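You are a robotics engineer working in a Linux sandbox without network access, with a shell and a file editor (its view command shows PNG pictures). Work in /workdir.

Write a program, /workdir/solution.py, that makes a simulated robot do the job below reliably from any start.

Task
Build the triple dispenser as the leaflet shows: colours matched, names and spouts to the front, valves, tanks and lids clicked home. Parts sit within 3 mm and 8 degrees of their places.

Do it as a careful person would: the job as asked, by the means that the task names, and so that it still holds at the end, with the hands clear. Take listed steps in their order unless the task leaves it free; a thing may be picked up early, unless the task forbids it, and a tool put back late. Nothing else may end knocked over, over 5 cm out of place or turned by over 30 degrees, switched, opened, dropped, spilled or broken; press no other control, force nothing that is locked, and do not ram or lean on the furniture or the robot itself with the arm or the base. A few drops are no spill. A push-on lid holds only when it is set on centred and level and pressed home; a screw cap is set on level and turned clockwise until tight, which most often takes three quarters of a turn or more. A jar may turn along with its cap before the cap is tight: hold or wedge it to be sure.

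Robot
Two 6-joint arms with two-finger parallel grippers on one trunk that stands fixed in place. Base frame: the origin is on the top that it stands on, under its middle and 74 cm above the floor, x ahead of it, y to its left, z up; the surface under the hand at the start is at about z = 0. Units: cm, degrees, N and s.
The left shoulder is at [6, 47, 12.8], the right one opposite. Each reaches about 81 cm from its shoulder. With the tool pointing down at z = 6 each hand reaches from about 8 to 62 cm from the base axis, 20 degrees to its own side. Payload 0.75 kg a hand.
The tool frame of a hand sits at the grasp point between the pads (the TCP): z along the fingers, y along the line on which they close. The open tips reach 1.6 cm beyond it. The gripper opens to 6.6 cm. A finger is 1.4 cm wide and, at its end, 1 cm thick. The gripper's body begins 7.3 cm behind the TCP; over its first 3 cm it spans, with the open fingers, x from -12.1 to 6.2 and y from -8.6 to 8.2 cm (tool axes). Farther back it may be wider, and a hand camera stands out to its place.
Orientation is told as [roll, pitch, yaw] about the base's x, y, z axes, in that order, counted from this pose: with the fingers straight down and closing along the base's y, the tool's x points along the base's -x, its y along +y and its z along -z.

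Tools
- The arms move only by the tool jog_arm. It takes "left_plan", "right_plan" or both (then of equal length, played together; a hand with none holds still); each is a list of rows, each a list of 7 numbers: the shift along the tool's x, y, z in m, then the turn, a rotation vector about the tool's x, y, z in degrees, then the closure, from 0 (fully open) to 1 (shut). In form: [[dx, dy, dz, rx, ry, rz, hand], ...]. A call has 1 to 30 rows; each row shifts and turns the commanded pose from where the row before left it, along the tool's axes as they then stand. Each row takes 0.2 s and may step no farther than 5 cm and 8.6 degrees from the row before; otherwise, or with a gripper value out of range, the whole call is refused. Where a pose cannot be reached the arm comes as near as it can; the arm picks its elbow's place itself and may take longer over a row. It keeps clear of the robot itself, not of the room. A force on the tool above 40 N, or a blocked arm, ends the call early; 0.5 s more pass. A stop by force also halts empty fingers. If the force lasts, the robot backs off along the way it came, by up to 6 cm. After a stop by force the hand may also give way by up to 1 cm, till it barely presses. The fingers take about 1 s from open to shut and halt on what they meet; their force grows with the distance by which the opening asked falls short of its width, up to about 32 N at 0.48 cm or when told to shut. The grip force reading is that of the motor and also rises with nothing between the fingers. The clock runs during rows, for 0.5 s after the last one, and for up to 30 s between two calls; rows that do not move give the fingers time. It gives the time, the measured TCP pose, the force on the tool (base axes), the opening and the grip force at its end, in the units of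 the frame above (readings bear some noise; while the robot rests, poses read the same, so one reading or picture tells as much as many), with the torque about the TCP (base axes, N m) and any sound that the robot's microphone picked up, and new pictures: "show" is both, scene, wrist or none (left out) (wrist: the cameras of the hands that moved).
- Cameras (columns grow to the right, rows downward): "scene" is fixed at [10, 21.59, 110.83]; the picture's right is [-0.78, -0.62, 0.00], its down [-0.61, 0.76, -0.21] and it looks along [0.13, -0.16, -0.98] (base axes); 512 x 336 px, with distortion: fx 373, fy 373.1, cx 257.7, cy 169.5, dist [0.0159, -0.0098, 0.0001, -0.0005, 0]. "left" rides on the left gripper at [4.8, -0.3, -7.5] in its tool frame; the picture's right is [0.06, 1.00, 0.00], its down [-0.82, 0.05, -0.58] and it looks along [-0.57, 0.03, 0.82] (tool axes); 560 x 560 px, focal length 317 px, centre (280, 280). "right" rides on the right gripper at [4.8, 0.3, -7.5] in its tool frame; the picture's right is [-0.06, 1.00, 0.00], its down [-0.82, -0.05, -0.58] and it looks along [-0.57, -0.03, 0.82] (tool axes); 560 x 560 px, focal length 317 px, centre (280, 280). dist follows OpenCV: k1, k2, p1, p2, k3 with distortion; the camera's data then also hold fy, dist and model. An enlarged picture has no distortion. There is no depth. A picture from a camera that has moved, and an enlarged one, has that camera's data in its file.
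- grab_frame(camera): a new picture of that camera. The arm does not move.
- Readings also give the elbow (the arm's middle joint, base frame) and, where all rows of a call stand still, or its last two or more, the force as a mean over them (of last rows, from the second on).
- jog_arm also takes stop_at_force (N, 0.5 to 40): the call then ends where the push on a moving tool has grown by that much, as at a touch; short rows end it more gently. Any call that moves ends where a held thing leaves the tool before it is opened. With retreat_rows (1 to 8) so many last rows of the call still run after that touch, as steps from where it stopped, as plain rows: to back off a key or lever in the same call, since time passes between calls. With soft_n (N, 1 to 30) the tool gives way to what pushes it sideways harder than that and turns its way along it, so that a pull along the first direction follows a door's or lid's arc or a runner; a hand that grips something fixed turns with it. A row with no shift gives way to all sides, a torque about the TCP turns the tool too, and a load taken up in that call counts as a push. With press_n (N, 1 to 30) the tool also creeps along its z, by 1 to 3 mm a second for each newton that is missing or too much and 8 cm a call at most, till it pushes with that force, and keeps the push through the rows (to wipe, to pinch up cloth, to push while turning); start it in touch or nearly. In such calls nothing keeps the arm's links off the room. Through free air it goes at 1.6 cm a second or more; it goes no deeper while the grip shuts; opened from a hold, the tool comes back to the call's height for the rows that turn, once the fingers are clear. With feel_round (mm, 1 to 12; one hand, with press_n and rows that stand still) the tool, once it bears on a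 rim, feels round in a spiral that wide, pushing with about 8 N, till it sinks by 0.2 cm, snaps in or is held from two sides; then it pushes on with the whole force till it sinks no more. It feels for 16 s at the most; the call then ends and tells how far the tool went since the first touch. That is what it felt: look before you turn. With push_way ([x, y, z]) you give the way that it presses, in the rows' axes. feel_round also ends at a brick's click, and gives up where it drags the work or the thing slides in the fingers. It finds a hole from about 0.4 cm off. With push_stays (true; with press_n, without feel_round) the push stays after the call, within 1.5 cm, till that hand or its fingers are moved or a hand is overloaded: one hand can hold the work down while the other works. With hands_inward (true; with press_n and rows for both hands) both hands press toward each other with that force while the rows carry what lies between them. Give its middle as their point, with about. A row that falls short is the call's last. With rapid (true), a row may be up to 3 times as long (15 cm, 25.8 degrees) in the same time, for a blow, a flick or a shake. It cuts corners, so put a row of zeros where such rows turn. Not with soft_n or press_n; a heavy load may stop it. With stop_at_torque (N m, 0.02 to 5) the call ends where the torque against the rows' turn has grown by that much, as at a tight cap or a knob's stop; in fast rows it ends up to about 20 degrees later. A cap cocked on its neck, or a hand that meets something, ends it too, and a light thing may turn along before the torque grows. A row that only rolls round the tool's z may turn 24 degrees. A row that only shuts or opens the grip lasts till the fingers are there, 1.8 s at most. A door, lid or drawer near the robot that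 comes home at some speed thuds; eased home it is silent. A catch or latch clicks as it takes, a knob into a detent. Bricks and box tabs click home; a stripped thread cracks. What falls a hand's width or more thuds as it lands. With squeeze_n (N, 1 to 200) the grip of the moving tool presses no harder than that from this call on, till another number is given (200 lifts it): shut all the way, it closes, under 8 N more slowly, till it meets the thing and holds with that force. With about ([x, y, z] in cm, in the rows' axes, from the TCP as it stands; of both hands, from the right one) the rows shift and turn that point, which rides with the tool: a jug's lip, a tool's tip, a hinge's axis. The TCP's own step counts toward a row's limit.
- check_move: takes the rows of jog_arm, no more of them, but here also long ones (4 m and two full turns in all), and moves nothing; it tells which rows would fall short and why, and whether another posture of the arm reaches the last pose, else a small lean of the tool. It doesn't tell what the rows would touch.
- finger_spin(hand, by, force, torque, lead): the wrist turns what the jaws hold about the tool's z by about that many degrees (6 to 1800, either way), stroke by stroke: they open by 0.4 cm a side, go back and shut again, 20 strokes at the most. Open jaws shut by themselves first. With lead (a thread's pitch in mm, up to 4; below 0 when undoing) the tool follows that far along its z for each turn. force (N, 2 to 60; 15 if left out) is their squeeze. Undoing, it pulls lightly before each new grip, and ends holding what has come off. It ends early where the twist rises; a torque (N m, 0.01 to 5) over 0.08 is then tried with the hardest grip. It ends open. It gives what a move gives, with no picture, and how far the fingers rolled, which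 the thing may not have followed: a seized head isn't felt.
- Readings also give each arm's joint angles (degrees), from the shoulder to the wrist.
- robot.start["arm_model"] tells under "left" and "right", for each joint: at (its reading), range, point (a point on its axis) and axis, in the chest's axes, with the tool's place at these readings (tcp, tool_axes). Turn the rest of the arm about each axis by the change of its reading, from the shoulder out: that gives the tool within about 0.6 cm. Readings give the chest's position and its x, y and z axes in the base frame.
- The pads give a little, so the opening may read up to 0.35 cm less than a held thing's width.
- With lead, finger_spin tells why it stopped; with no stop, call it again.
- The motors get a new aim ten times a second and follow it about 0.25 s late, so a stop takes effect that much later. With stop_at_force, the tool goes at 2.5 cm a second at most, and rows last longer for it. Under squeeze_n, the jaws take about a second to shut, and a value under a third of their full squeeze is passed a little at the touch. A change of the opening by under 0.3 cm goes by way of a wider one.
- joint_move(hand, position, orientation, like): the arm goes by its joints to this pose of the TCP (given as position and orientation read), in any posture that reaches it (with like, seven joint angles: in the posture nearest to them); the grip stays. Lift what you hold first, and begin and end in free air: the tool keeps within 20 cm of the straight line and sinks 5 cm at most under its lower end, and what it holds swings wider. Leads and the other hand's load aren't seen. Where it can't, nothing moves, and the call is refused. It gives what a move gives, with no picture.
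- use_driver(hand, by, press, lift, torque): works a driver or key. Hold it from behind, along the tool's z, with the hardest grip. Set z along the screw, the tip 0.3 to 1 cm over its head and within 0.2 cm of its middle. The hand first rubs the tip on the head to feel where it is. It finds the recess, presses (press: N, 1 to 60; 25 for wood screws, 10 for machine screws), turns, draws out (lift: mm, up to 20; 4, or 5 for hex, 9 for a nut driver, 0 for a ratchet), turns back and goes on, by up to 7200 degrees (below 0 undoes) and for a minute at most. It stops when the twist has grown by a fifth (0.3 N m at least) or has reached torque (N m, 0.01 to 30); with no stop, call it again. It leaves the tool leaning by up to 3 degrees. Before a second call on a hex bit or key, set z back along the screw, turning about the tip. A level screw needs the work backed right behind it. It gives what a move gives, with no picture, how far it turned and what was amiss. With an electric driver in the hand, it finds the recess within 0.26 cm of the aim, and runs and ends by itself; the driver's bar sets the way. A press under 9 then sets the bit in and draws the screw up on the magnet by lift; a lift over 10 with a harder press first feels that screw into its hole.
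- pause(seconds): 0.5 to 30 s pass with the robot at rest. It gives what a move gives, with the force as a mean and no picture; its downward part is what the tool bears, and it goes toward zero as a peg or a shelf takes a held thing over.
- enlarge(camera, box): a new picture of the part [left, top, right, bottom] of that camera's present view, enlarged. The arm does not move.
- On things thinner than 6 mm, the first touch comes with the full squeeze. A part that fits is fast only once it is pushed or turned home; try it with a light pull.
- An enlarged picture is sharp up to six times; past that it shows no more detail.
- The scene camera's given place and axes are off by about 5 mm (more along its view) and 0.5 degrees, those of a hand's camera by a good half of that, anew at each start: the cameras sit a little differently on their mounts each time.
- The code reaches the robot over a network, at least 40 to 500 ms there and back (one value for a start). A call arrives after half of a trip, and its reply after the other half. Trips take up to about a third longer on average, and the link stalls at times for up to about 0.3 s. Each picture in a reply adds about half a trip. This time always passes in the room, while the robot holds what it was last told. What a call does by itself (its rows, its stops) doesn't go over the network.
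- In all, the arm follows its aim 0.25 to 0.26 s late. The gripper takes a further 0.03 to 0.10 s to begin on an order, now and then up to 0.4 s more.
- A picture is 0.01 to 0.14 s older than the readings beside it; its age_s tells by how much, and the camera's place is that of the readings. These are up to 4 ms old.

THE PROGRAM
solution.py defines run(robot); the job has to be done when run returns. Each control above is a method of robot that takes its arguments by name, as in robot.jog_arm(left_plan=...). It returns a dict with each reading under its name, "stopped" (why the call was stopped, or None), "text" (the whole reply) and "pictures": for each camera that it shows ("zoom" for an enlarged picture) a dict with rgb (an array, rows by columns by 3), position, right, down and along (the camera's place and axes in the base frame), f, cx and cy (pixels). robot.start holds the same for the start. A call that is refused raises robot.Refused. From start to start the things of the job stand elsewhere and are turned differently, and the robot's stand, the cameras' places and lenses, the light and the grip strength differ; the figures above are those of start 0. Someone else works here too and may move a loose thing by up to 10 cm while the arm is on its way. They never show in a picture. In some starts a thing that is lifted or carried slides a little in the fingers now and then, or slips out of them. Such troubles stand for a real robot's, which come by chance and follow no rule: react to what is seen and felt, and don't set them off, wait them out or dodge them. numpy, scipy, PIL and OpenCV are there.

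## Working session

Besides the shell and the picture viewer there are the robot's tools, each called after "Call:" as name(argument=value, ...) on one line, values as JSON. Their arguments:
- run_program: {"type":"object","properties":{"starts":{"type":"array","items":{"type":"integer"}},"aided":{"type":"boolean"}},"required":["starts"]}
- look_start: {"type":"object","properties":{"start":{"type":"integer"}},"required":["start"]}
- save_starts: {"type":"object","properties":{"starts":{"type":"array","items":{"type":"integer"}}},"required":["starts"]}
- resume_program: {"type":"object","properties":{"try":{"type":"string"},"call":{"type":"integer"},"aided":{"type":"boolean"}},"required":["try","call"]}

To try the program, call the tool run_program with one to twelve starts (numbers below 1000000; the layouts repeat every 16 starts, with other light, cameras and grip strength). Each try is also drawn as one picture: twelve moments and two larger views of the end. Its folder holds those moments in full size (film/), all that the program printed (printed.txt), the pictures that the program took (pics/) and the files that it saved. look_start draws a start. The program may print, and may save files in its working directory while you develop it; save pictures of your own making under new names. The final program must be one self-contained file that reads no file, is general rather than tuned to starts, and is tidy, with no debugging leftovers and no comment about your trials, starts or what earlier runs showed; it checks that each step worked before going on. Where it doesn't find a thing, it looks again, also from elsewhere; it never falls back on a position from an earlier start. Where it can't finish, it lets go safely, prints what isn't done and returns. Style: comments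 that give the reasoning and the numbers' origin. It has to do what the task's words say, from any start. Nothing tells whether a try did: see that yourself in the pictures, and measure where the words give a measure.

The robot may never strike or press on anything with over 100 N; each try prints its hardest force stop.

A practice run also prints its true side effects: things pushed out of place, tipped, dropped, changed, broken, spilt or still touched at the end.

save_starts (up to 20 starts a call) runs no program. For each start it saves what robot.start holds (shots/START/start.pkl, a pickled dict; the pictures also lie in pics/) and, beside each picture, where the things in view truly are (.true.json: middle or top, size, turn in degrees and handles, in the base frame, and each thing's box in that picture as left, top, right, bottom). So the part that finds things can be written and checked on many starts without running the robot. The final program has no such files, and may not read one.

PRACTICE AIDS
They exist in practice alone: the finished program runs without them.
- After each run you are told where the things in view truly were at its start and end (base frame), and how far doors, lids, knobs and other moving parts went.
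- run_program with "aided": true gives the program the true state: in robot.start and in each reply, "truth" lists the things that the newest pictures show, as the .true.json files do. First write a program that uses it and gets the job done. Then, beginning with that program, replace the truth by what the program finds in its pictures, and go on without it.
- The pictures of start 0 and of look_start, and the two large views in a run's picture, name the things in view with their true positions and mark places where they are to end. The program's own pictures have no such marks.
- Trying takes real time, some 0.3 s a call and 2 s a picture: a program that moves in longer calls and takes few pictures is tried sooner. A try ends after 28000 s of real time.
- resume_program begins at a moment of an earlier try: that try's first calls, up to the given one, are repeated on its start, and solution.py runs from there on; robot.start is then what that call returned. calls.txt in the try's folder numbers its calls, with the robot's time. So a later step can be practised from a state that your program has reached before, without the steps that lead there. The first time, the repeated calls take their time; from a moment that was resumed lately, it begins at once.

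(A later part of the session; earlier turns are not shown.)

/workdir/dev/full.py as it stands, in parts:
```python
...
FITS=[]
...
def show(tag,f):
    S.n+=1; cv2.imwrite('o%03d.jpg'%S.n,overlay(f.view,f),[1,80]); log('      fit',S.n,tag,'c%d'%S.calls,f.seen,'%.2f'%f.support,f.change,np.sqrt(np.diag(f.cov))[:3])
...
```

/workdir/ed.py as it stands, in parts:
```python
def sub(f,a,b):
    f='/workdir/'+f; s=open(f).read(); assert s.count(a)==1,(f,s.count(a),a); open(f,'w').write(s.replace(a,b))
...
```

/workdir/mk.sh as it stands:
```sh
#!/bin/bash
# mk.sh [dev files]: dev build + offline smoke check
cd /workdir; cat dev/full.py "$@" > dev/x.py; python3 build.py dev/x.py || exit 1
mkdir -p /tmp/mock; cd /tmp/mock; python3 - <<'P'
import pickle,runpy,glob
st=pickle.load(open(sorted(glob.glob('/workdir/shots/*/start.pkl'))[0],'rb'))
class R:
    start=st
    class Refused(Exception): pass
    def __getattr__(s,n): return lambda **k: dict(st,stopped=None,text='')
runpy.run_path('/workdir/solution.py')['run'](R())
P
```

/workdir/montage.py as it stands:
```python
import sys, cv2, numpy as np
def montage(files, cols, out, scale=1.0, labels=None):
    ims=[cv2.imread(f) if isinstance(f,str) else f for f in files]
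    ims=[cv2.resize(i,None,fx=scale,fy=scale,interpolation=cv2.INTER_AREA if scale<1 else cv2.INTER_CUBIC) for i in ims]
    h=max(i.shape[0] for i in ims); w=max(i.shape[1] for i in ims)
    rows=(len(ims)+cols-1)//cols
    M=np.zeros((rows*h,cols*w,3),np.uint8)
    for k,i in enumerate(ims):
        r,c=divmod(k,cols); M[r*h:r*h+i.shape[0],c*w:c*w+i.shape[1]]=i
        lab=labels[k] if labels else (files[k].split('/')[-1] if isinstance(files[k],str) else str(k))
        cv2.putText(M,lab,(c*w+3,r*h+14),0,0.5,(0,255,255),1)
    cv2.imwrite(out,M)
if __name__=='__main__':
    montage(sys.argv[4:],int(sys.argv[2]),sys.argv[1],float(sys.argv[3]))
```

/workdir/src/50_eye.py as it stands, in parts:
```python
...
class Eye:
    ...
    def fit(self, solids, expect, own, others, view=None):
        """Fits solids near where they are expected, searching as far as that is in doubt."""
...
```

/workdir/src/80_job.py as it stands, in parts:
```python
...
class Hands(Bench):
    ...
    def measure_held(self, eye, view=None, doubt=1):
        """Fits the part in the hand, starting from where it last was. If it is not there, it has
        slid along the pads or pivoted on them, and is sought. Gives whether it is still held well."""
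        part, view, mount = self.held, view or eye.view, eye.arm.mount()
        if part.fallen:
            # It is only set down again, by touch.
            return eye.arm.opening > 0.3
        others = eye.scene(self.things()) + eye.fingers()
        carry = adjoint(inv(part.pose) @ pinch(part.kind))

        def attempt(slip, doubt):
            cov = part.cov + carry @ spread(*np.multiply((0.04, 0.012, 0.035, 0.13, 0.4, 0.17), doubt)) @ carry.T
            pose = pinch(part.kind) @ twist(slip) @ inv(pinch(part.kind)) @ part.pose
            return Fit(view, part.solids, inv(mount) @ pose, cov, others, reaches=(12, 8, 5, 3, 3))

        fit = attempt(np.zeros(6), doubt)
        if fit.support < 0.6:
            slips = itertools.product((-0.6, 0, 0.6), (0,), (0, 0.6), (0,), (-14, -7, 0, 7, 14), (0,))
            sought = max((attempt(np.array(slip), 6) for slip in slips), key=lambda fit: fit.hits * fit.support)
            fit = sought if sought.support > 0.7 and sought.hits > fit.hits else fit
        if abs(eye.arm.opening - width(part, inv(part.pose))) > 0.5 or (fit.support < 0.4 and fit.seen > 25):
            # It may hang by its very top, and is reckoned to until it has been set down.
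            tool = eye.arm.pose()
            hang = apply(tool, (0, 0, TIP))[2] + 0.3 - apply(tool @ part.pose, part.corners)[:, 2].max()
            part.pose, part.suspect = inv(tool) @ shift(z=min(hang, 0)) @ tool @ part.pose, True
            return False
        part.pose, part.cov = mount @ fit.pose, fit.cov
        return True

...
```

Call:
run_program(starts=[142,143], aided=true)

```text
start 142: the program ran to its end; ended at 726 s after 351 calls; force stops 0; side effects: triple valve shampoo is still touched; picture: runs/048_start142/film.png
truly, at the start (base frame, cm): name plate middle [15.1, -24.1, 1.2], turned -147.0 degrees; rubber seal middle [40.6, 28.3, 0.5], turned -116.0 degrees; strainer middle [46.2, 16.9, 1.5], turned 22.0 degrees; name plate middle [42.3, -16.9, 1.2], turned 66.0 degrees; rubber seal middle [11.9, 35.0, 0.5], turned -78.0 degrees; strainer middle [57.7, -28.2, 1.5], turned -150.0 degrees; name plate middle [44.9, 2.1, 1.2], turned -71.0 degrees; rubber seal middle [58.1, 47.8, 0.5], turned 65.0 degrees; strainer middle [19.5, -5.0, 1.5], turned -97.0 degrees; dosing valve middle [25.8, 50.2, 2.6], turned -136.0 degrees; dispenser tank middle [42.0, 37.5, 4.0], turned -177.0 degrees; tank lid middle [43.5, -36.8, 1.2], turned 82.0 degrees; dosing valve middle [24.8, 27.8, 2.6], turned -59.0 degrees; dispenser tank middle [46.9, 47.7, 4.0], turned -87.0 degrees; tank lid middle [35.2, -13.8, 1.2], turned 34.0 degrees; dosing valve middle [30.8, 38.3, 2.6], turned -82.0 degrees
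truly, at the end (base frame, cm): name plate middle [27.3, 18.5, 1.8], turned -90.0 degrees; rubber seal middle [40.6, 28.3, 0.5], turned -116.0 degrees; strainer middle [46.2, 16.9, 1.5], turned 22.0 degrees; name plate middle [27.3, 10.0, 1.8], turned -90.0 degrees; rubber seal middle [11.9, 35.0, 0.5], turned -78.0 degrees; strainer middle [57.7, -28.2, 1.5], turned -150.0 degrees; name plate middle [27.3, 1.5, 1.8], turned -89.0 degrees; rubber seal middle [58.1, 47.8, 0.5], turned 65.0 degrees; strainer middle [19.5, -5.0, 1.5], turned -97.0 degrees; dosing valve middle [35.2, 18.5, 5.4], turned -90.0 degrees; dispenser tank middle [42.0, 37.5, 4.0], turned -177.0 degrees; tank lid middle [43.5, -36.8, 1.2], turned 82.0 degrees; dosing valve middle [25.3, 29.3, 6.5], turned -35.0 degrees; dispenser tank middle [46.9, 47.7, 4.0], turned -87.0 degrees; tank lid middle [35.2, -13.8, 1.2], turned 34.0 degrees; dosing valve middle [35.2, 1.5, 5.4], turned -90.0 degrees
base [36.92 10.19 -0.08  0.73] n 19 least 12 fronts? 0 t 107.3
CRASH IndexError('list index out of range')
green plate r16 TROUBLE c56 ; <green plate is not where it was.>; green plate r16 TROUBLE c93 try sought sought; <green plate has slipped.>; EXAM pla 0; g.pla r-16 x2; b.pla r-40 x2 sought sought sought; o.pla l-8 wedge0; o.val l0 snap; blue valve l0 TROUBLE c250 DROP:rise; <held thing left tool.>; EXAM val 0; b.val l0 x2 snap; green valve l0 TROUBLE c323 DROP:travel sought; <held thing left tool.>; EXAM val 90
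owed 0 cpu 143

start 143: the program ran to its end; ended at 501 s after 303 calls; force stops 0; side effects: triple valve soap is still touched; picture: runs/048_start143/film.png
truly, at the start (base frame, cm): name plate middle [44.7, 4.0, 1.2], turned 117.0 degrees; rubber seal middle [39.5, 3.3, 0.5], turned -15.0 degrees; strainer middle [12.9, 10.2, 1.5], turned -65.0 degrees; name plate middle [46.2, -26.2, 1.2], turned -56.0 degrees; rubber seal middle [43.2, 22.0, 0.5], turned 27.0 degrees; strainer middle [26.4, -26.0, 1.5], turned -171.0 degrees; name plate middle [57.2, -13.1, 1.2], turned 23.0 degrees; rubber seal middle [51.1, 44.5, 0.5], turned 177.0 degrees; strainer middle [19.8, -18.2, 1.5], turned 87.0 degrees; dosing valve middle [34.9, 56.4, 2.6], turned 133.0 degrees; dispenser tank middle [35.9, 41.4, 4.0], turned -92.0 degrees; tank lid middle [33.3, -23.3, 1.2], turned -90.0 degrees; dosing valve middle [12.9, 32.7, 2.6], turned -90.0 degrees; dispenser tank middle [47.9, 51.1, 4.0], turned -98.0 degrees; tank lid middle [40.9, -4.6, 1.2], turned -84.0 degrees; dosing valve middle [19.8, 47.3, 2.6], turned -121.0 degrees
truly, at the end (base frame, cm): name plate middle [22.3, 23.5, 1.8], turned -90.0 degrees; rubber seal middle [39.5, 3.3, 0.5], turned -15.0 degrees; strainer middle [12.9, 10.2, 1.5], turned -65.0 degrees; name plate middle [22.3, 15.0, 1.8], turned -90.0 degrees; rubber seal middle [43.2, 22.0, 0.5], turned 27.0 degrees; strainer middle [26.4, -26.0, 1.5], turned -171.0 degrees; name plate middle [22.3, 6.5, 1.8], turned -90.0 degrees; rubber seal middle [51.1, 44.5, 0.5], turned 177.0 degrees; strainer middle [19.8, -18.2, 1.5], turned 87.0 degrees; dosing valve middle [25.7, 36.1, 7.2], turned 118.0 degrees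; dispenser tank middle [35.8, 41.5, 4.0], turned -95.0 degrees; tank lid middle [33.3, -23.3, 1.2], turned -90.0 degrees; dosing valve middle [12.9, 32.7, 2.6], turned -90.0 degrees; dispenser tank middle [47.9, 51.1, 4.0], turned -98.0 degrees; tank lid middle [40.9, -4.6, 1.2], turned -84.0 degrees; dosing valve middle [19.8, 47.3, 2.6], turned -121.0 degrees
base [31.92 14.79 -0.09  0.53] n 18 least 19 fronts? 0 t 85.5
CRASH IndexError('list index out of range')
g.pla r-24 x2; blue plate l-8 TROUBLE c94 DROP:rise; <held thing left tool.>; EXAM pla 0; b.pla l-8; o.pla r-16 relay; <something stands where orange plate was to be set down.>; orange plate l0 TROUBLE c208 try try DROP:nudge sought; <held thing left tool.>; o.pla r0; blue valve l0 TROUBLE c276 DROP:travel; <held thing left tool.>; EXAM val 137^
owed 0 cpu 105
```

```bash
cd /workdir && tail -8 runs/048_start142/detail.txt | cut -c1-200; sed -n '/== green plate/,/examined/p' runs/048_start142/detail.txt | cut -c1-200 | head -70
```

```text
  File "solution.py", line 2511, in <lambda>
    old=getattr(cls,name); setattr(cls,name,lambda self,*a,**k: f(old,self,*a,**k))
                                                                ~^^^^^^^^^^^^^^^^^
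  File "solution.py", line 2568, in _
    p=self.held.pose; del FITS[:]; r=old(self,eye,*a,**k); show('held',FITS[0])
                                                                       ~~~~^^^
IndexError: list index out of range

== green plate [ 43.25 -17.06] right tilt 16 cost 2.0 -> green t107 c50 [ 66.99  48.03  53.21   7.08  64.22 153.99]
      fit 8 table c52 52 1.00 [-0.01 -0.15 -0.40  0.13 -0.15  0.01] [0.03 0.03 0.12]
      fit 9 table c54 62 0.02 [ 0.35  0.01  0.02  0.05 -0.05 -0.25] [0.12 0.40 0.20]
TROUBLE the green plate is not where it was []
PRINT Trying again: the green plate is not where it was.
SNAPSHOT plate 56

== green plate [ 38.22 -20.27] right tilt 16 cost 2.0 -> green t132 c61 [ 67.08  47.63  53.70   7.07  64.13 154.05]
      fit 10 table c63 50 1.00 [-0.00 -0.00 -0.16  0.09 -0.06  0.03] [0.03 0.03 0.12]
      fit 11 table c65 66 1.00 [ 0.01  0.02 -0.18  0.11 -0.12  0.07] [0.03 0.02 0.06]
  approach (0.6,) from [-0.01 -0.06  4.04  0.24 -0.26  0.06]
    c66 [ 0.09 -0.05  3.19  0.19 -0.21  0.12] F [1.10 1.30 2.40] step [-0.03  0.80  0.45  0.06 -1.06]
    c67 [ 0.07 -0.05  2.38 -0.04  0.01  0.21] F [1.20 0.90 2.20] step [-0.00  0.71  0.61  0.17 -1.16]
    c68 [ 0.03 -0.00  1.46 -0.34  0.27 -0.20] F [1.40 1.40 2.50] step [-0.00  0.66  0.71  0.15 -1.38]
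    c69 [-0.06 -0.07  0.52 -0.15  0.21 -0.06] F [1.60 1.50 2.20] step [-0.00  0.50  0.88  0.02 -1.61]
  lower [0.05 0.60 0.60] from [-0.06 -0.07  0.52 -0.15  0.21 -0.06] drag 2.5
    c70 [ 0.00 -0.00  0.09  0.09  0.01 -0.00] F [1.50 1.40 2.60] step [ 0.00  0.43  0.25 -0.00 -0.78]
      fit 12 held c73 74 0.95 [-0.00 -0.01 -0.09 -0.69 -0.03  0.08] [0.02 0.04 0.04]
      held moved [-0.01 -0.00  0.09 -0.01 -0.69 -0.09] w 1.31 True
      fit 13 base True c75 286 0.95 [-0.07  0.16 -0.19  1.06  0.63  0.54] [0.01 0.01 0.03]
      fit 14 held c75 51 0.75 [ 0.00 -0.03  0.02  0.07 -0.01  0.08] [0.02 0.04 0.04]
      held moved [-0.02  0.00 -0.03  0.01  0.07 -0.08] w 1.31 True
  approach (1.8,) from [-0.05 -0.26  3.08 -0.64  0.15  0.60]
    c76 [ 0.03 -0.03  2.61 -0.22 -0.10  0.40] F [0.40 1.30 2.10] step [-0.12  0.36  1.17  0.17 -1.38]
    c77 [ 0.08  0.05  1.84 -0.13 -0.09  0.13] F [0.70 2.70 2.20] step [ 0.00  0.23  1.15  0.14 -1.48]
      fit 15 base True c78 154 0.80 [-0.01  0.01 -0.01  0.22  0.00  0.04] [0.01 0.02 0.06]
      fit 16 held c78 117 0.36 [-0.00  0.01 -0.03  0.52 -0.13 -0.12] [0.02 0.04 0.05]
      fit 17 sought c78 83 0.58 [-0.03  0.42  0.05  1.06 -0.32  0.38] [0.04 0.09 0.11]
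      held moved [-0.20 -0.00  0.68 -0.00 -0.00 -0.00] w 1.31 False
      fit 18 held c81 55 0.49 [ 0.00  0.08  0.04  0.23  0.01 -0.08] [0.02 0.04 0.05]
      fit 19 sought c81 62 0.98 [-0.01 -0.03  0.64 -1.18 -0.01  0.01] [0.04 0.04 0.04]
      held moved [ 0.21 -0.01 -0.60 -0.01 -1.18 -0.02] w 1.31 True
  approach (0.9,) from [ 0.63  0.09  4.51 -0.37 -2.10  0.10]
    c82 [ 0.26 -0.16  3.58 -0.51 -0.83 -0.52] F [0.80 0.80 2.00] step [-0.45  0.55  1.16  0.62 -0.79]
    c83 [ 0.03 -0.09  2.59 -0.24 -0.54 -0.28] F [0.90 0.40 1.60] step [ 0.00  0.81  0.73  0.69 -1.11]
    c84 [-0.02  0.02  1.80 -0.03 -0.19 -0.12] F [1.60 0.70 1.90] step [ 0.00  0.93  0.38  0.34 -1.00]
    c85 [ 0.05  0.01  1.10  0.17 -0.25 -0.05] F [1.30 0.70 1.80] step [ 0.00  0.88  0.52  0.13 -1.24]
  lower [-1.97  0.35  0.30] from [ 0.05  0.01  1.10  0.17 -0.25 -0.05] drag 2.0
    c86 [ 0.09  0.03  0.75  0.10 -0.18 -0.11] F [1.30 0.90 2.60] step [ 0.00  0.35  0.20  0.09 -0.46]
    c87 [-0.00 -0.06  0.43 -0.16  0.10 -0.07] F [ 0.80 -0.00  1.70] step [ 0.00  0.33  0.24  0.10 -0.49]
    c88 [-0.04 -0.08  0.06 -0.28  0.37 -0.16] F [-0.20 -0.50  1.60] step [ 0.00  0.34  0.22  0.13 -0.55]
    c89 [ 0.09 -0.05 -0.21 -0.23  0.03 -0.14] F [1.40 0.50 2.40] step [ 0.00  0.33  0.24  0.14 -0.61]
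    c90 [ 0.15  0.13 -0.25  0.37 -0.16 -0.13] F [ 1.50 -0.30  8.30] step [ 0.00  0.32  0.26  0.18 -0.56]
    c91 [ 0.15  0.14 -0.27  0.37 -0.16 -0.13] F [1.50 0.70 7.80] step [-0.00 -0.31 -0.17 -0.08  0.46]
  blocked
TROUBLE the green plate has slipped ['try', 'sought', 'sought']
PRINT Trying again: the green plate has slipped.
SNAPSHOT plate 93
 = examine green plate [ 38.37 -20.13   1.20] c93
      fit 20 base False c95 0 0.00 [0.00 0.00 0.00 0.00 0.00 0.00] [0.52 0.25 0.37]
      fit 21 base False c98 112 0.72 [-0.02 -0.01 -0.15 -0.11 -0.03 -0.24] [0.08 0.16 0.10]
      fit 22 base False c101 1 1.00 [ 0.01  0.02  0.03  0.03 -0.01  0.00] [0.35 0.15 0.13]
      fit 23 base False c104 0 0.00 [0.00 0.00 0.00 0.00 0.00 0.00] [0.45 0.26 0.32]
      find_pose score 0.90 resting True lead 3.4
   examined True 4 middle [ 38.34 -20.23   1.59] tilt 0 resting True fallen False front True truth ([38.0, -20.1, 1.2], 0)
== green plate [ 38.34 -20.23] right tilt -16 cost 1.5 -> green t232 c105 [ 67.07  47.19  54.35   7.14  63.95 -26.24]
      fit 24 table c108 62 0.98 [ 0.00  0.04 -0.04 -0.01  0.04  0.00] [0.02 0.04 0.09]
      fit 25 table c110 73 0.97 [-0.01  0.04 -0.06  0.01  0.07  0.06] [0.02 0.03 0.06]
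  approach (0.6,) from [-0.04 -0.07  4.08  0.18 -0.06  0.23]
    c111 [ 0.13  0.05  3.23  0.12 -0.24  0.35] F [1.40 0.70 2.60] step [-0.01  0.83  0.55  0.23 -1.27]
    c112 [-0.00  0.14  2.38  0.22  0.24 -0.04] F [1.80 0.90 2.60] step [-0.00  0.63  0.88  0.22 -1.35]
    c113 [-0.12  0.04  1.48  0.22  0.25  0.00] F [1.30 0.60 2.20] step [-0.00  0.65  0.80 -0.08 -1.47]
    c114 [ 0.05  0.02  0.65 -0.13 -0.24  0.01] F [1.60 1.00 2.20] step [-0.00  0.87  0.45 -0.02 -1.34]
  lower [0.05 0.60 0.60] from [ 0.05  0.02  0.65 -0.13 -0.24  0.01] drag 2.6
    c115 [-0.00 -0.02  0.07 -0.27 -0.23  0.26] F [1.60 0.90 2.40] step [ 0.00  0.57  0.40  0.16 -0.87]
      fit 26 held c118 55 0.98 [ 0.02  0.07 -0.13  1.16 -0.03  0.12] [0.02 0.03 0.04]
      held moved [ 0.01 -0.02  0.14 -0.00 -1.16 -0.13] w 1.29 True
      fit 27 base True c120 153 0.84 [-0.06 -0.07 -0.20 -0.60  0.19 -0.36] [0.01 0.02 0.03]
      fit 28 held c120 52 0.79 [-0.01 -0.07  0.02  0.04  0.09 -0.06] [0.02 0.03 0.04]
      held moved [ 0.06  0.00 -0.04 -0.07 -0.04  0.08] w 1.29 True
```

```bash
cd /workdir && awk '/== orange plate/{n++} n==1' runs/048_start143/detail.txt | cut -c1-190 | head -60; ls runs/048_*/x*.jpg; grep -h -A1 -E "find_pose" runs/048_*/detail.txt | cut -c1-200
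```

```text
== orange plate [ 57.76 -13.35] right tilt -16 cost 5.6 -> [31.00 -3.00] t254 c142 [ 64.40  28.42  90.05 -12.85  49.49  45.18]
      fit 35 table c145 67 1.00 [ 0.00 -0.12 -0.25  0.24  0.01 -0.02] [0.02 0.03 0.08]
      fit 36 table c147 75 1.00 [-0.01 -0.10 -0.12  0.09  0.06 -0.04] [0.02 0.03 0.05]
  approach (0.6,) from [-0.25 -0.36  3.66 -0.12  0.63  0.05]
    c148 [-0.23 -0.35  2.61 -0.00  0.32  0.02] F [1.20 0.80 1.10] step [-0.04  2.86  1.40  0.31 -1.88]
    c149 [-0.51 -0.38  1.25 -0.01  0.88  0.08] F [0.80 0.40 1.80] step [-0.00  0.45  1.56  0.32 -1.55]
    c150 [-0.65 -0.43 -0.01 -0.03  0.99  0.10] F [1.30 0.70 2.10] step [-0.00  0.53  1.65  0.03 -1.93]
  lower [0.05 0.60 0.60] from [-0.65 -0.43 -0.01 -0.03  0.99  0.10] drag 2.1
      fit 37 held c153 66 0.86 [-0.00 -0.11 -0.05  0.18  0.20 -0.14] [0.02 0.05 0.05]
      held moved [-0.10  0.00  0.08  0.23  0.18  0.09] w 1.31 True
      fit 38 held c155 65 0.85 [-0.00 -0.00 -0.01 -0.18  0.10  0.07] [0.01 0.04 0.04]
      held moved [ 0.00 -0.00  0.01  0.07 -0.18 -0.09] w 1.31 True
  approach (0.9,) from [-0.06 -0.08  3.34  0.24 -0.44  0.18]
    c156 [ 0.07 -0.09  2.44 -0.06 -0.21 -0.30] F [-0.00  0.70  2.20] step [-0.17  0.88  0.26 -0.18 -0.96]
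    c157 [ 0.08 -0.02  1.81  0.04 -0.14 -0.22] F [0.70 0.90 1.70] step [-0.00  0.68  0.46  0.08 -1.14]
    c158 [ 0.04 -0.10  0.86 -0.03 -0.14 -0.15] F [0.10 1.00 2.00] step [-0.00  0.76  0.64 -0.03 -1.35]
  lower [-1.69  0.35  0.30] from [ 0.04 -0.10  0.86 -0.03 -0.14 -0.15] drag 2.2
    c159 [ 0.00 -0.05  0.48  0.06 -0.08 -0.09] F [0.60 1.30 2.30] step [-0.00  0.34  0.16 -0.01 -0.50]
    c160 [-0.03  0.00  0.04  0.02  0.03  0.04] F [0.00 0.20 1.90] step [ 0.00  0.35  0.16 -0.06 -0.48]
    c161 [ 0.06  0.06  0.02  0.32 -0.14  0.21] F [-0.20  0.80  8.20] step [-0.00  0.33  0.19 -0.12 -0.51]
    c162 [ 0.08  0.08  0.02  0.37 -0.23  0.11] F [-0.00  0.20  7.50] step [ 0.00 -0.30 -0.19  0.09  0.48]
  blocked
DONE o.pla r-16 relay 

runs/048_start142/x0105.jpg
runs/048_start142/x0265.jpg
runs/048_start142/x0335.jpg
runs/048_start143/x0113.jpg
runs/048_start143/x0291.jpg
      find_pose score 0.90 resting True lead 3.4
   examined True 4 middle [ 38.34 -20.23   1.59] tilt 0 resting True fallen False front True truth ([38.0, -20.1, 1.2], 0)
--
      find_pose score 0.90 resting True lead 2.0
   examined True 4 middle [27.42 49.55  2.92] tilt 0 resting True fallen False front True truth ([26.0, 50.3, 2.6], 0)
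--
      find_pose score 0.87 resting True lead 3.9
   examined True 4 middle [24.22 29.45  2.69] tilt 90 resting True fallen True front True truth ([25.2, 29.5, 2.3], 90)
--
      find_pose score 0.92 resting True lead 0.0
      fit 25 base False c112 143 0.85 [ 0.01 -0.03 -0.07  0.07 -0.18 -0.09] [0.09 0.04 0.07]
      find_pose score 0.93 resting True lead 4.0
   examined True 5 middle [44.71  3.71  1.52] tilt 0 resting True fallen False front True truth ([44.4, 3.9, 1.2], 0)
--
      find_pose score 0.85 resting False lead 1.7
   examined True 4 middle [26.93 36.28  2.56] tilt 137 resting False fallen True front True truth ([25.8, 36.1, 3.2], 137)
```

```bash
cd /workdir && awk '/== orange plate/{n++} n==2' runs/048_start143/detail.txt | cut -c1-150 | tail -48; cd runs/048_start142; python3 ../../montage.py ../../v/m.png 3 0.8 o014.jpg o016.jpg o018.jpg
```

```text
    c172 [-0.08 -0.04  1.40 -0.06 -0.57 -0.14] F [ 0.50 -1.20  2.00] step [-0.00  0.40  0.72  0.18 -1.23]
    c173 [-0.12  0.31  0.23  0.92 -0.31 -0.16] F [ 0.50 -1.30  1.60] step [-0.00  0.54  1.18  0.18 -0.91]
  lower [0.05 0.60 0.60] from [-0.12  0.31  0.23  0.92 -0.31 -0.16] drag 2.0
    c174 [-0.06  0.19 -0.09  0.79 -0.49 -0.15] F [-0.20  0.10  1.80] step [ 0.00  0.15  0.07 -0.05 -0.71]
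      fit 41 held c177 95 0.78 [ 0.01 -0.02  0.02  0.22  0.04  0.03] [0.02 0.02 0.03]
      held moved [-0.03  0.01 -0.02  0.04  0.22 -0.03] w 1.29 True
      fit 42 base True c179 158 0.88 [-0.06  0.07 -0.08  0.11  0.11  0.14] [0.01 0.02 0.03]
      fit 43 held c179 72 0.74 [-0.00 -0.00  0.02  0.23  0.05  0.01] [0.01 0.03 0.03]
      held moved [-0.01 -0.00 -0.02  0.05  0.23 -0.01] w 1.29 True
      fit 44 base True c182 144 0.96 [-0.00 -0.04 -0.04  0.01  0.07 -0.03] [0.01 0.02 0.04]
      fit 45 held c182 84 0.75 [-0.00  0.03  0.03  0.41 -0.05 -0.00] [0.02 0.02 0.02]
      held moved [ 0.02 -0.00 -0.03 -0.05  0.41  0.00] w 1.29 True
  approach (1.8,) from [-0.08 -0.09  3.96  0.49 -0.33 -0.20]
    c183 [-0.00  0.23  3.11  0.55 -0.09 -0.19] F [-0.30 -0.80  2.00] step [ 0.01  0.35  2.06  0.22 -1.47]
    c184 [ 0.05  0.12  2.40  0.35 -0.10  0.15] F [ 0.20 -0.80  2.40] step [ 0.00  0.63  0.38 -0.18 -1.25]
    c185 [ 0.10  0.06  1.84  0.14 -0.22  0.19] F [ 0.20 -0.90  2.20] step [ 0.00  0.51  0.44 -0.20 -1.10]
      fit 46 base True c186 140 0.99 [-0.01  0.02 -0.00  0.13  0.03  0.04] [0.02 0.03 0.06]
      fit 47 held c186 164 0.95 [-0.00 -0.00 -0.01 -0.03  0.02  0.02] [0.01 0.01 0.01]
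      held moved [-0.00  0.00  0.01  0.01 -0.03 -0.03] w 1.29 True
  lower [0.70 0.37 0.60] from [-0.02  0.07  1.79  0.07 -0.22  0.13] drag 2.4
   INJECT nudge 0 3 [22.73  6.21  4.57] c188
      fit 48 held c191 96 0.03 [ 0.02  0.04 -0.01 -0.02 -0.07 -0.06] [0.02 0.03 0.04]
      fit 49 sought c191 62 0.95 [ 0.01  0.28 -0.80 -2.22 -0.22 -0.00] [0.02 0.03 0.05]
      held moved [-0.15  0.01  1.34 -0.22  4.78  0.02] w 1.3 True
  approach (0.9,) from [-0.28 -0.11  2.96 -0.06  0.17 -0.15]
    c193 [-0.14  0.09  2.10  0.44 -0.03 -0.10] F [ 0.80 -2.00  1.60] step [ 0.01  2.87  0.71  0.53 -1.07]
    c194 [ 0.03 -0.03  1.61  0.04 -0.24 -0.04] F [ 0.40 -1.40  1.90] step [ 0.00  0.35  0.54  0.14 -1.09]
    c195 [ 0.05 -0.00  0.94  0.04 -0.34  0.01] F [ 0.40 -1.00  2.00] step [ 0.00  0.33  0.78 -0.05 -1.07]
  lower [-2.67  0.35  0.30] from [ 0.05 -0.00  0.94  0.04 -0.34  0.01] drag 2.0
    c196 [ 0.11 -0.07  0.75 -0.06 -0.35  0.02] F [ 0.30 -1.20  5.80] step [ 0.00  0.20  0.32 -0.04 -0.49]
    c197 [ 0.12 -0.08  0.74 -0.06 -0.35  0.02] F [-1.20  2.20  5.50] step [ 0.00 -0.09 -0.15  0.00  0.24]
  blocked
PRINT Trying another spot: something stands where the orange plate was to be set down.
      fit 50 held c199 62 0.98 [ 0.00 -0.01 -0.08 -1.51 -0.12  0.05] [0.02 0.03 0.04]
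      held moved [ 0.07 -0.00  0.08 -0.13 -1.51 -0.03] w 1.3 True
  approach (0.9,) from [-0.08  0.02  2.66 -1.01  0.01 -0.22]
    c200 [ 0.03 -0.08  2.10 -1.30 -0.15 -0.16] F [ 1.40 -1.80  1.90] step [-0.32  0.40  0.88  0.10 -1.26]
    c201 [-0.04 -0.03  1.69 -1.20 -0.14 -0.13] F [ 1.20 -1.30  2.20] step [ 0.00  0.32  0.50  0.02 -0.54]
    c202 [-0.05 -0.06  0.99 -1.19 -0.15 -0.09] F [ 1.00 -1.50  2.10] step [ 0.00  0.46  0.58  0.09 -0.88]
  lower [-2.75  0.35  0.30] from [-0.05 -0.06  0.99 -1.19 -0.15 -0.09] drag 2.2
    c203 [-0.05  0.08  0.27 -0.49  0.06 -0.00] F [-3.70  6.60 -0.20] step [-0.00  0.23  0.21  0.05 -0.34]
    c204 [ 0.02 -0.02  0.23 -0.79 -0.14  0.03] F [0.20 0.40 2.80] step [-0.00  0.25  0.19 -0.00 -0.43]
    c205 [ 0.07 -0.13  0.20 -1.09 -0.24  0.15] F [ 0.80 -0.50  6.60] step [-0.00  0.25  0.18 -0.01 -0.33]
    c206 [ 0.08 -0.14  0.19 -1.09 -0.34  0.06] F [-0.70  2.30  5.00] step [ 0.00 -0.14 -0.34  0.01  0.48]
  blocked
TROUBLE the held thing left the tool ['try', 'try', 'DROP:nudge', 'sought']
PRINT Trying again: the held thing left the tool.
```

View /workdir/v/m.png

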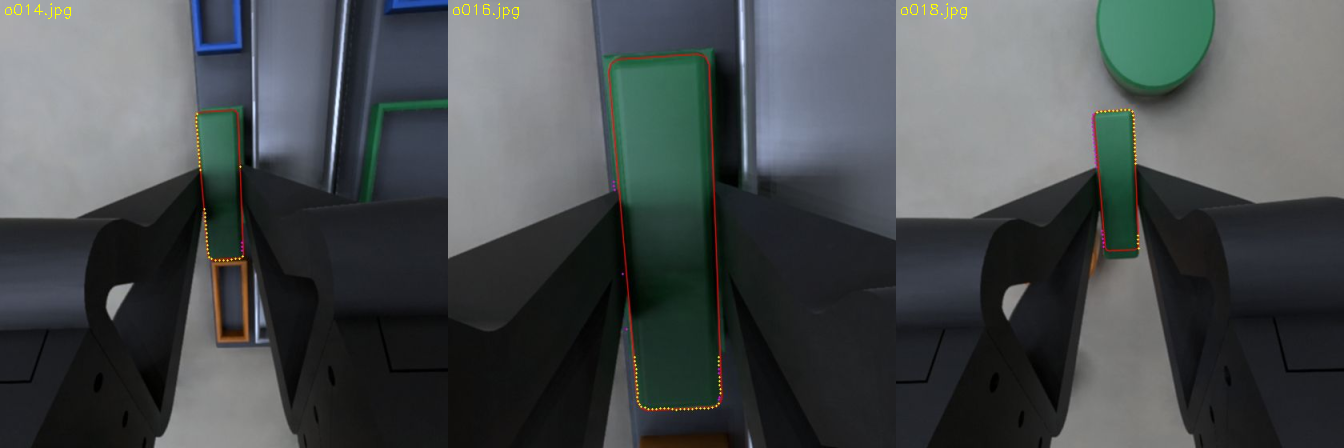

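```bash
cd /workdir && cat > e.py <<'EOF'
from ed import *
sub('src/80_job.py','(fit.support < 0.4 and fit.seen > 25)','(fit.support < 0.22 and fit.seen > 25)')
sub('dev/full.py',"r=old(self,eye,*a,**k); show('held',FITS[0])","r=old(self,eye,*a,**k); FITS and show('held',FITS[0])")
EOF
python3 e.py && ./mk.sh dev/inj.py
```

```text
CRASH KeyError('zoom')

owed 0 cpu 11
```

Call:
run_program(starts=[142,143], aided=true)

```text
start 142: the program ran to its end; ended at 5167 s after 2042 calls; force stops 0; side effects: none; picture: runs/049_start142/film.png
truly, at the start (base frame, cm): name plate middle [15.1, -24.1, 1.2], turned -147.0 degrees; rubber seal middle [40.6, 28.3, 0.5], turned -116.0 degrees; strainer middle [46.2, 16.9, 1.5], turned 22.0 degrees; name plate middle [42.3, -16.9, 1.2], turned 66.0 degrees; rubber seal middle [11.9, 35.0, 0.5], turned -78.0 degrees; strainer middle [57.7, -28.2, 1.5], turned -150.0 degrees; name plate middle [44.9, 2.1, 1.2], turned -71.0 degrees; rubber seal middle [58.1, 47.8, 0.5], turned 65.0 degrees; strainer middle [19.5, -5.0, 1.5], turned -97.0 degrees; dosing valve middle [25.8, 50.2, 2.6], turned -136.0 degrees; dispenser tank middle [42.0, 37.5, 4.0], turned -177.0 degrees; tank lid middle [43.5, -36.8, 1.2], turned 82.0 degrees; dosing valve middle [24.8, 27.8, 2.6], turned -59.0 degrees; dispenser tank middle [46.9, 47.7, 4.0], turned -87.0 degrees; tank lid middle [35.2, -13.8, 1.2], turned 34.0 degrees; dosing valve middle [30.8, 38.3, 2.6], turned -82.0 degrees
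truly, at the end (base frame, cm): name plate middle [27.3, 18.5, 1.8], turned -90.0 degrees; rubber seal middle [37.3, 12.3, 7.1], turned -159.0 degrees; strainer middle [46.2, 16.9, 1.5], turned 22.0 degrees; name plate middle [27.3, 10.0, 1.8], turned -91.0 degrees; rubber seal middle [36.5, 18.5, 6.9], turned 1.0 degrees; strainer middle [57.7, -28.2, 1.5], turned -150.0 degrees; name plate middle [27.3, 1.5, 1.8], turned -90.0 degrees; rubber seal middle [36.5, 10.0, 7.6], turned -77.0 degrees; strainer middle [19.5, -5.0, 1.5], turned -97.0 degrees; dosing valve middle [35.2, 18.5, 5.4], turned -90.0 degrees; dispenser tank middle [42.0, 37.5, 4.0], turned -177.0 degrees; tank lid middle [43.5, -36.8, 1.2], turned 82.0 degrees; dosing valve middle [35.2, 10.0, 5.4], turned -90.0 degrees; dispenser tank middle [46.9, 47.7, 4.0], turned -87.0 degrees; tank lid middle [35.2, -13.8, 1.2], turned 34.0 degrees; dosing valve middle [34.2, 1.6, 6.0], turned -90.0 degrees
base [36.92 10.20 -0.08  0.67] n 19 least 12 fronts? 0 t 108.9
Giving up: no seal is to be seen.
Not done: green seal, orange seal, blue tank, green tank, orange tank, blue strainer, green strainer, orange strainer, blue lid, green lid, orange lid.
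green plate r16 TROUBLE c56 ; <green plate is not where it was.>; g.pla r16 sought wedge0; b.pla r-40 x4 sought sought; o.pla l-8; o.val l0 DROP:travel seat=inf | PINCHv UNHEARD; b.val l0 x2 snap; g.val l0 x2 snap; EXAM sea no; EXAM sea no; EXAM sea no; EXAM sea no; EXAM sea no; EXAM sea no; EXAM sea no; EXAM sea no; EXAM sea 83^; <no hand can bring seal to its place.>; EXAM sea no; EXAM sea no; EXAM sea no; EXAM sea no; EXAM sea no; EXAM sea no; EXAM sea no; EXAM sea no; EXAM sea no; seal l0 TROUBLE c551 DROP:travel; <held thing left tool.>; EXAM sea 0; sea l0 DROP:travel seat=inf seat=inf; <seal does not sit in its place.>; EXAM sea no; EXAM sea no; EXAM sea no; EXAM sea no; EXAM sea no; EXAM sea no; EXAM sea no; EXAM sea no; EXAM sea no; EXAM sea no; EXAM sea no; EXAM sea no; EXAM sea no; sea l0 x3 wedge0 pop snap wedge0 seat=1.9 seat=2.3 seat=1.6 seat=2.0; <seal does not sit in its place.>; EXAM sea no; EXAM sea no; EXAM sea no; EXAM sea no; EXAM sea no; EXAM sea no; EXAM sea no; EXAM sea no; EXAM sea no; EXAM sea no; EXAM sea no; EXAM sea no; seal l24 TROUBLE c1071 thud; <left arm ended early: stopped in row 12 (left hand): the>; EXAM sea no; EXAM sea no; EXAM sea no; EXAM sea 0; EXAM sea no; EXAM sea no; EXAM sea no; EXAM sea no; EXAM sea no; EXAM sea no; EXAM sea no; EXAM sea no; EXAM sea no; EXAM sea no; EXAM sea no; EXAM sea no; EXAM sea no; sea l0 x2 | PINCHv snap; EXAM sea no; EXAM sea no; EXAM sea no; EXAM sea no; EXAM sea no; EXAM sea no; EXAM sea no; EXAM sea no; EXAM sea no; EXAM sea no; EXAM sea no; EXAM sea no; EXAM sea no; EXAM sea no; EXAM sea no; EXAM sea no; EXAM sea no; <no seal is to be seen.>; EXAM sea no; EXAM sea no; EXAM sea no; EXAM sea no; EXAM sea no; EXAM sea no; EXAM sea no; EXAM sea no; EXAM sea no; EXAM sea no; EXAM sea no; EXAM sea no;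 EXAM sea no; EXAM sea no; EXAM sea no; <no seal is to be seen.>; EXAM sea no; EXAM sea no; EXAM sea no; EXAM sea no; EXAM sea no; EXAM sea no; EXAM sea no; EXAM sea no; EXAM sea no; EXAM sea no; EXAM sea no; EXAM sea no; EXAM sea no; EXAM sea no; EXAM sea no
owed 0 cpu 997

start 143: the program ran to its end; ended at 1155 s after 699 calls; force stops 0; side effects: none; picture: runs/049_start143/film.png
truly, at the start (base frame, cm): name plate middle [44.7, 4.0, 1.2], turned 117.0 degrees; rubber seal middle [39.5, 3.3, 0.5], turned -15.0 degrees; strainer middle [12.9, 10.2, 1.5], turned -65.0 degrees; name plate middle [46.2, -26.2, 1.2], turned -56.0 degrees; rubber seal middle [43.2, 22.0, 0.5], turned 27.0 degrees; strainer middle [26.4, -26.0, 1.5], turned -171.0 degrees; name plate middle [57.2, -13.1, 1.2], turned 23.0 degrees; rubber seal middle [51.1, 44.5, 0.5], turned 177.0 degrees; strainer middle [19.8, -18.2, 1.5], turned 87.0 degrees; dosing valve middle [34.9, 56.4, 2.6], turned 133.0 degrees; dispenser tank middle [35.9, 41.4, 4.0], turned -92.0 degrees; tank lid middle [33.3, -23.3, 1.2], turned -90.0 degrees; dosing valve middle [12.9, 32.7, 2.6], turned -90.0 degrees; dispenser tank middle [47.9, 51.1, 4.0], turned -98.0 degrees; tank lid middle [40.9, -4.6, 1.2], turned -84.0 degrees; dosing valve middle [19.8, 47.3, 2.6], turned -121.0 degrees
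truly, at the end (base frame, cm): name plate middle [22.3, 23.5, 1.8], turned -90.0 degrees; rubber seal middle [31.5, 6.5, 6.9], turned -43.0 degrees; strainer middle [12.9, 10.2, 1.5], turned -65.0 degrees; name plate middle [22.1, 12.9, 2.5], turned -95.0 degrees; rubber seal middle [31.5, 23.5, 6.9], turned 28.0 degrees; strainer middle [26.4, -26.0, 1.5], turned -171.0 degrees; name plate middle [22.3, 6.5, 1.8], turned -90.0 degrees; rubber seal middle [31.5, 15.0, 6.9], turned -164.0 degrees; strainer middle [19.8, -18.2, 1.5], turned 87.0 degrees; dosing valve middle [30.2, 23.5, 5.4], turned -90.0 degrees; dispenser tank middle [35.9, 41.4, 4.0], turned -92.0 degrees; tank lid middle [33.3, -23.3, 1.2], turned -90.0 degrees; dosing valve middle [30.2, 15.0, 5.4], turned -90.0 degrees; dispenser tank middle [47.9, 51.1, 4.0], turned -98.0 degrees; tank lid middle [40.9, -4.6, 1.2], turned -84.0 degrees; dosing valve middle [30.2, 6.5, 5.4], turned -90.0 degrees
base [31.90 14.78 -0.09  0.51] n 18 least 18 fronts? 0 t 86.5
Giving up: no hand can bring the orange tank to its place.
Not done: blue tank, green tank, orange tank, blue strainer, green strainer, orange strainer, blue lid, green lid, orange lid.
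g.pla r-24 x3 DROP:nudge; b.pla l-8; o.pla r-16 relay; o.pla l0; blue valve l0 TROUBLE c224 try snap DROP:nudge pop sought; <held thing left tool.>; b.val l8 x2 snap; green valve l24 TROUBLE c259 ; <there is no room for hand at green valve.>; orange valve l-32 TROUBLE c302 DROP:rise; <held thing left tool.>; EXAM val 0; g.val l32 snap; o.val l-32 snap; sea l0; seal l0 TROUBLE c429 DROP:rise; <held thing left tool.>; EXAM sea 0; seal l0 TROUBLE c463 DROP:travel; <held thing left tool.>; EXAM sea 0; sea l0 x3 sought wedge0 seat=2.3 seat=2.2; sea l0 x2 pop wedge1 snap; orange tank l0 TROUBLE c585 thud DROP:travel; <held thing left tool.>; EXAM tan 90; <no hand can bring orange tank to its place.>; EXAM tan 90; <no hand can bring orange tank to its place.>; EXAM tan 90; <no hand can bring orange tank to its place.>; EXAM tan 90; <no hand can bring orange tank to its place.>; EXAM tan 90; <no hand can bring orange tank to its place.>; EXAM tan 90; <no hand can bring orange tank to its place.>; EXAM tan 90
owed 0 cpu 230
```

```bash
cd /workdir; grep -h -E "= examine|examined|find_pose" runs/049_start142/detail.txt | cut -c1-150 | paste - - - | awk '{print $4,$5,$6,$7,$8,"|",$0}' | sed -E 's/\|.*score/| score/; s/examined//; s/resting//g; s/fallen.*truth//' | cut -c1-150 | head -75; ls runs/049_start143/x*
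```

```text
[36.44 12.59 4.50] c273 find_pose | score 0.38  False lead 0.0	    False 4 middle [38.16 12.31  3.40] tilt 85  False  ([40.6, 28.3, 0.5], 0)
[37.13 22.90 0.40] c285 find_pose | score 0.12  True lead 0.0	    False 4 middle [39.92 20.83  0.10] tilt 89  True  ([40.6, 28.3, 0.5], 0)
[16.92 43.62 1.90] c299 find_pose | score 0.42  False lead 0.0	    False 4 middle [12.05 39.28  7.37] tilt 54  False  ([11.9, 35.0, 0.5], 0)
[31.71 22.92 0.40] c318 find_pose | score 0.36  False lead 0.0	    False 4 middle [33.05 17.66  3.25] tilt 62  False  ([40.6, 28.3, 0.5], 0)
[12.22 38.15 2.05] c330 find_pose | score 0.30  False lead 0.0	    False 4 middle [13.11 43.50  6.00] tilt 86  False  ([11.9, 35.0, 0.5], 0)
[71.66 28.69 25.13] c350  |  = examine seal [71.66 28.69 25.13] c350	   examined False 0 middle [0.00 0.00 0.45] tilt 0  True  ([11.9, 35.0, 0.5], 0)	
 False lead 0.0  | score 0.19  False lead 0.0	   examined False 4 middle [10.22 38.50 13.91] tilt 89  False  ([11.9, 35.0, 0.5], 0)	 = examine seal [3
 True lead 0.0  | score 0.42  True lead 0.0	   examined False 4 middle [27.97  0.93  1.39] tilt 90  True  ([40.6, 28.3, 0.5], 0)	 = examine seal [29.1
 False lead 0.0  | score 0.55  False lead 0.0	   examined True 4 middle [28.18 11.34  1.22] tilt 83  False  ([40.6, 28.3, 0.5], 0)	 = examine seal [28
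 True lead 0.0  | score 0.50  True lead 0.0	   examined False 4 middle [27.97 11.47  1.59] tilt 90  True  ([40.6, 28.3, 0.5], 0)	 = examine seal [28.8
 False lead 0.0  | score 0.38  False lead 0.0	   examined False 4 middle [32.44 13.63  5.88] tilt 74  False  ([40.6, 28.3, 0.5], 0)	 = examine seal [ 
 False lead 0.0  | score 0.41  False lead 0.0	   examined False 4 middle [10.92 -3.40 17.83] tilt 38  False  ([11.9, 35.0, 0.5], 0)	 = examine seal [3
 False lead 0.0  | score 0.40  False lead 0.0	   examined False 4 middle [35.43 12.24  4.08] tilt 75  False  ([40.6, 28.3, 0.5], 0)	 = examine seal [2
 False lead 0.0  | score 0.47  False lead 0.0	   examined False 4 middle [28.24 10.52  1.86] tilt 67  False  ([40.6, 28.3, 0.5], 0)	 = examine seal [3
 False lead 0.0  | score 0.38  False lead 0.0	   examined False 4 middle [27.62 17.76  0.94] tilt 32  False  ([40.6, 28.3, 0.5], 0)	 = examine seal [1
 False lead 0.0  | score 0.35  False lead 0.0	   examined False 4 middle [13.49 42.40  8.58] tilt 47  False  ([11.9, 35.0, 0.5], 0)	 = examine seal [3
 True lead 0.0  | score 0.29  True lead 0.0	   examined False 4 middle [40.25 20.00  1.22] tilt 90  True  ([40.6, 28.3, 0.5], 0)	 = examine seal [71.7
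middle [0.00 0.00 0.45] tilt | score 0.97  True lead 0.0
middle [41.11 28.56 0.54] tilt | score 0.53  False lead 0.0
middle [37.64 12.26 6.22] tilt | score 0.21  True lead 0.0
middle [40.09 18.14 0.33] tilt | score 0.33  False lead 0.0
middle [39.14 8.77 4.76] tilt | score 0.52  False lead 0.0
middle [28.08 11.94 0.79] tilt | score 0.41  False lead 0.0
middle [ 4.64 -2.35 9.29] | score 0.44  False lead 0.0
middle [39.86 10.51 0.53] tilt | score 0.43  False lead 0.0
middle [37.49 12.16 6.23] tilt | score 0.42  True lead 0.0
middle [27.98 18.64 1.35] tilt | score 0.38  False lead 0.0
middle [11.88 43.29 2.90] tilt | score 0.23  True lead 0.0
middle [40.54 19.37 1.03] tilt | score 0.36  False lead 0.0
middle [11.45 42.62 6.88] tilt | score 0.36  False lead 0.0
middle [28.01 0.75 1.06] tilt | score 0.33  False lead 0.0
middle [ 15.41 -46.74 11.83] | score 0.46  False lead 0.0
middle [37.60 11.96 7.06] tilt | score 0.51  True lead 0.0
middle [28.31 11.64 0.93] tilt | score 0.54  False lead 0.0
middle [36.30 8.02 3.84] tilt | score 0.50  True lead 0.0
middle [40.50 17.74 1.06] tilt | score 0.44  False lead 0.0
middle [37.32 10.54 7.11] tilt | score 0.51  False lead 0.0
middle [36.94 11.20 7.65] tilt | score 0.36  False lead 0.0
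middle [28.81 18.99 2.59] tilt | score 0.27  False lead 0.0
middle [ 5.34 36.87 11.71] | score 0.31  False lead 0.0
middle [ 9.59 39.88 15.52] | score 0.38  False lead 0.0
middle [33.90 2.40 2.65] tilt | score 0.33  False lead 0.0
middle [ 15.74 -46.90 11.62] | score 0.29  True lead 0.0
middle [ 20.31 -63.57 1.72] | score 0.47  True lead 0.0
middle [40.14 14.91 1.74] tilt | score 0.39  False lead 0.0
middle [37.48 11.97 6.06] tilt | score 0.44  True lead 0.0
middle [27.99 8.62 1.03] tilt | score 0.97  True lead 0.0
middle [19.33 26.04 0.48] tilt | score 0.41  False lead 0.0
middle [4.69 1.75 8.64] tilt | score 0.23  True lead 0.0
middle [39.89 20.82 0.41] tilt | score 0.37  False lead 0.0
middle [39.49 10.80 3.61] tilt | score 0.27  False lead 0.0
middle [ 5.93 37.36 11.37] | score 0.20  True lead 0.0
middle [40.32 18.88 0.30] tilt |     False 4 middle [40.32 18.88  0.30] tilt 90  True  ([19.0, 25.9, 0.5], 0)
[13.00 44.31 7.31] c1208 find_pose | score 0.29  False lead 0.0	    False 4 middle [ 9.50 40.72  8.03] tilt 78  False  ([19.0, 25.9, 0.5], 0)
[32.57 -2.73 0.40] c1225 find_pose | score 0.35  False lead 0.0	    False 4 middle [37.07 -2.56  1.13] tilt 65  False  ([36.4, 10.0, 7.6], 9)
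[29.18 10.05 1.10] c1239 find_pose | score 0.51  False lead 0.0	    False 4 middle [27.97 11.29  1.12] tilt 82  False  ([36.4, 10.0, 7.6], 9)
[36.99 7.64 4.26] c1255 find_pose | score 0.36  False lead 0.0	    False 4 middle [36.43 12.68  4.10] tilt 67  False  ([37.3, 12.4, 7.0], 8)
[ 40.90 -28.51 0.58] c1271 | score 0.23  False lead 0.0	    False 4 middle [ 37.46 -27.20   0.79] tilt 47  False  ([36.4, 10.0, 7.6], 9)
[ 12.56 -42.93 7.56] c1288 | score 0.30  False lead 0.0	    False 4 middle [ 15.66 -47.04  11.10] tilt 65  False  ([36.4, 10.0, 7.6], 9)
[ 14.42 -60.24 0.54] c1301 | score 0.30  True lead 0.0	    False 4 middle [ 20.45 -63.57   1.79] tilt 90  True  ([36.4, 10.0, 7.6], 9)
[40.67 17.15 0.23] c1360 find_pose | score 0.52  False lead 0.0	    False 4 middle [39.62 19.57  3.10] tilt 89  False  ([36.5, 18.5, 6.9], 0)
[33.00 23.02 0.39] c1374 find_pose | score 0.39  False lead 0.0	    False 4 middle [27.60 17.84  0.91] tilt 56  False  ([36.5, 18.5, 6.9], 0)
[36.79 11.95 6.71] c1386 find_pose | score 0.42  False lead 0.0	    False 4 middle [37.75 11.91  7.33] tilt 69  False  ([37.3, 12.3, 7.1], 10)
[ 3.72 4.52 11.85] c1402 | score 0.31  False lead 0.0	    False 4 middle [5.05 0.63 9.61] tilt 81  False  ([36.5, 10.0, 7.6], 9)
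[14.32 39.76 2.04] c1416 find_pose | score 0.31  False lead 0.0	    False 4 middle [ 8.48 35.30  6.99] tilt 14  False  ([36.5, 18.5, 6.9], 0)
[ 7.65 36.46 1.96] c1433 | score 0.21  False lead 0.0	    False 4 middle [10.01 41.02  3.31] tilt 90  False  ([36.5, 18.5, 6.9], 0)
[36.77 22.99 0.45] c1446 find_pose | score 0.18  False lead 0.0	    False 4 middle [39.77 20.71  0.53] tilt 54  False  ([36.5, 18.5, 6.9], 0)
[10.77 40.78 5.18] c1462 find_pose | score 0.23  False lead 0.0	    False 4 middle [ 6.00 36.92 10.49] tilt 7  False  ([36.5, 18.5, 6.9], 0)
[39.18 12.46 3.81] c1478 find_pose | score 0.44  False lead 0.0	    False 4 middle [39.50 10.00  4.19] tilt 82  False  ([37.3, 12.3, 7.1], 10)
[40.23 21.13 0.59] c1496 find_pose | score 0.22  True lead 0.0	    False 4 middle [40.46 18.68  0.38] tilt 90  True  ([36.5, 18.5, 6.9], 0)
[71.59 28.67 25.04] c1510  |  = examine seal [71.59 28.67 25.04] c1510	   examined False 0 middle [0.00 0.00 0.45] tilt 0  True  ([36.5, 10.0, 7.6], 9
 False lead 0.0  | score 0.38  False lead 0.0	   examined False 4 middle [12.80 47.35  6.12] tilt 81  False  ([36.5, 18.5, 6.9], 0)	 = examine seal [3
 True lead 0.0  | score 0.30  True lead 0.0	   examined False 4 middle [36.10 -2.26  0.62] tilt 90  True  ([36.5, 10.0, 7.6], 9)	 = examine seal [35.3
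 False lead 0.0  | score 0.37  False lead 0.0	   examined False 4 middle [40.13  0.43  1.40] tilt 81  False  ([36.5, 10.0, 7.6], 9)	 = examine seal [3
 False lead 0.0  | score 0.49  False lead 0.0	   examined False 4 middle [38.03 12.64  6.67] tilt 90  False  ([37.3, 12.3, 7.1], 10)	 = examine seal [
runs/049_start143/x0316.jpg
runs/049_start143/x0445.jpg
runs/049_start143/x0479.jpg
runs/049_start143/x0600.jpg
runs/049_start143/x0617.jpg
runs/049_start143/x0633.jpg
runs/049_start143/x0649.jpg
runs/049_start143/x0665.jpg
runs/049_start143/x0681.jpg
runs/049_start143/x0697.jpg
```

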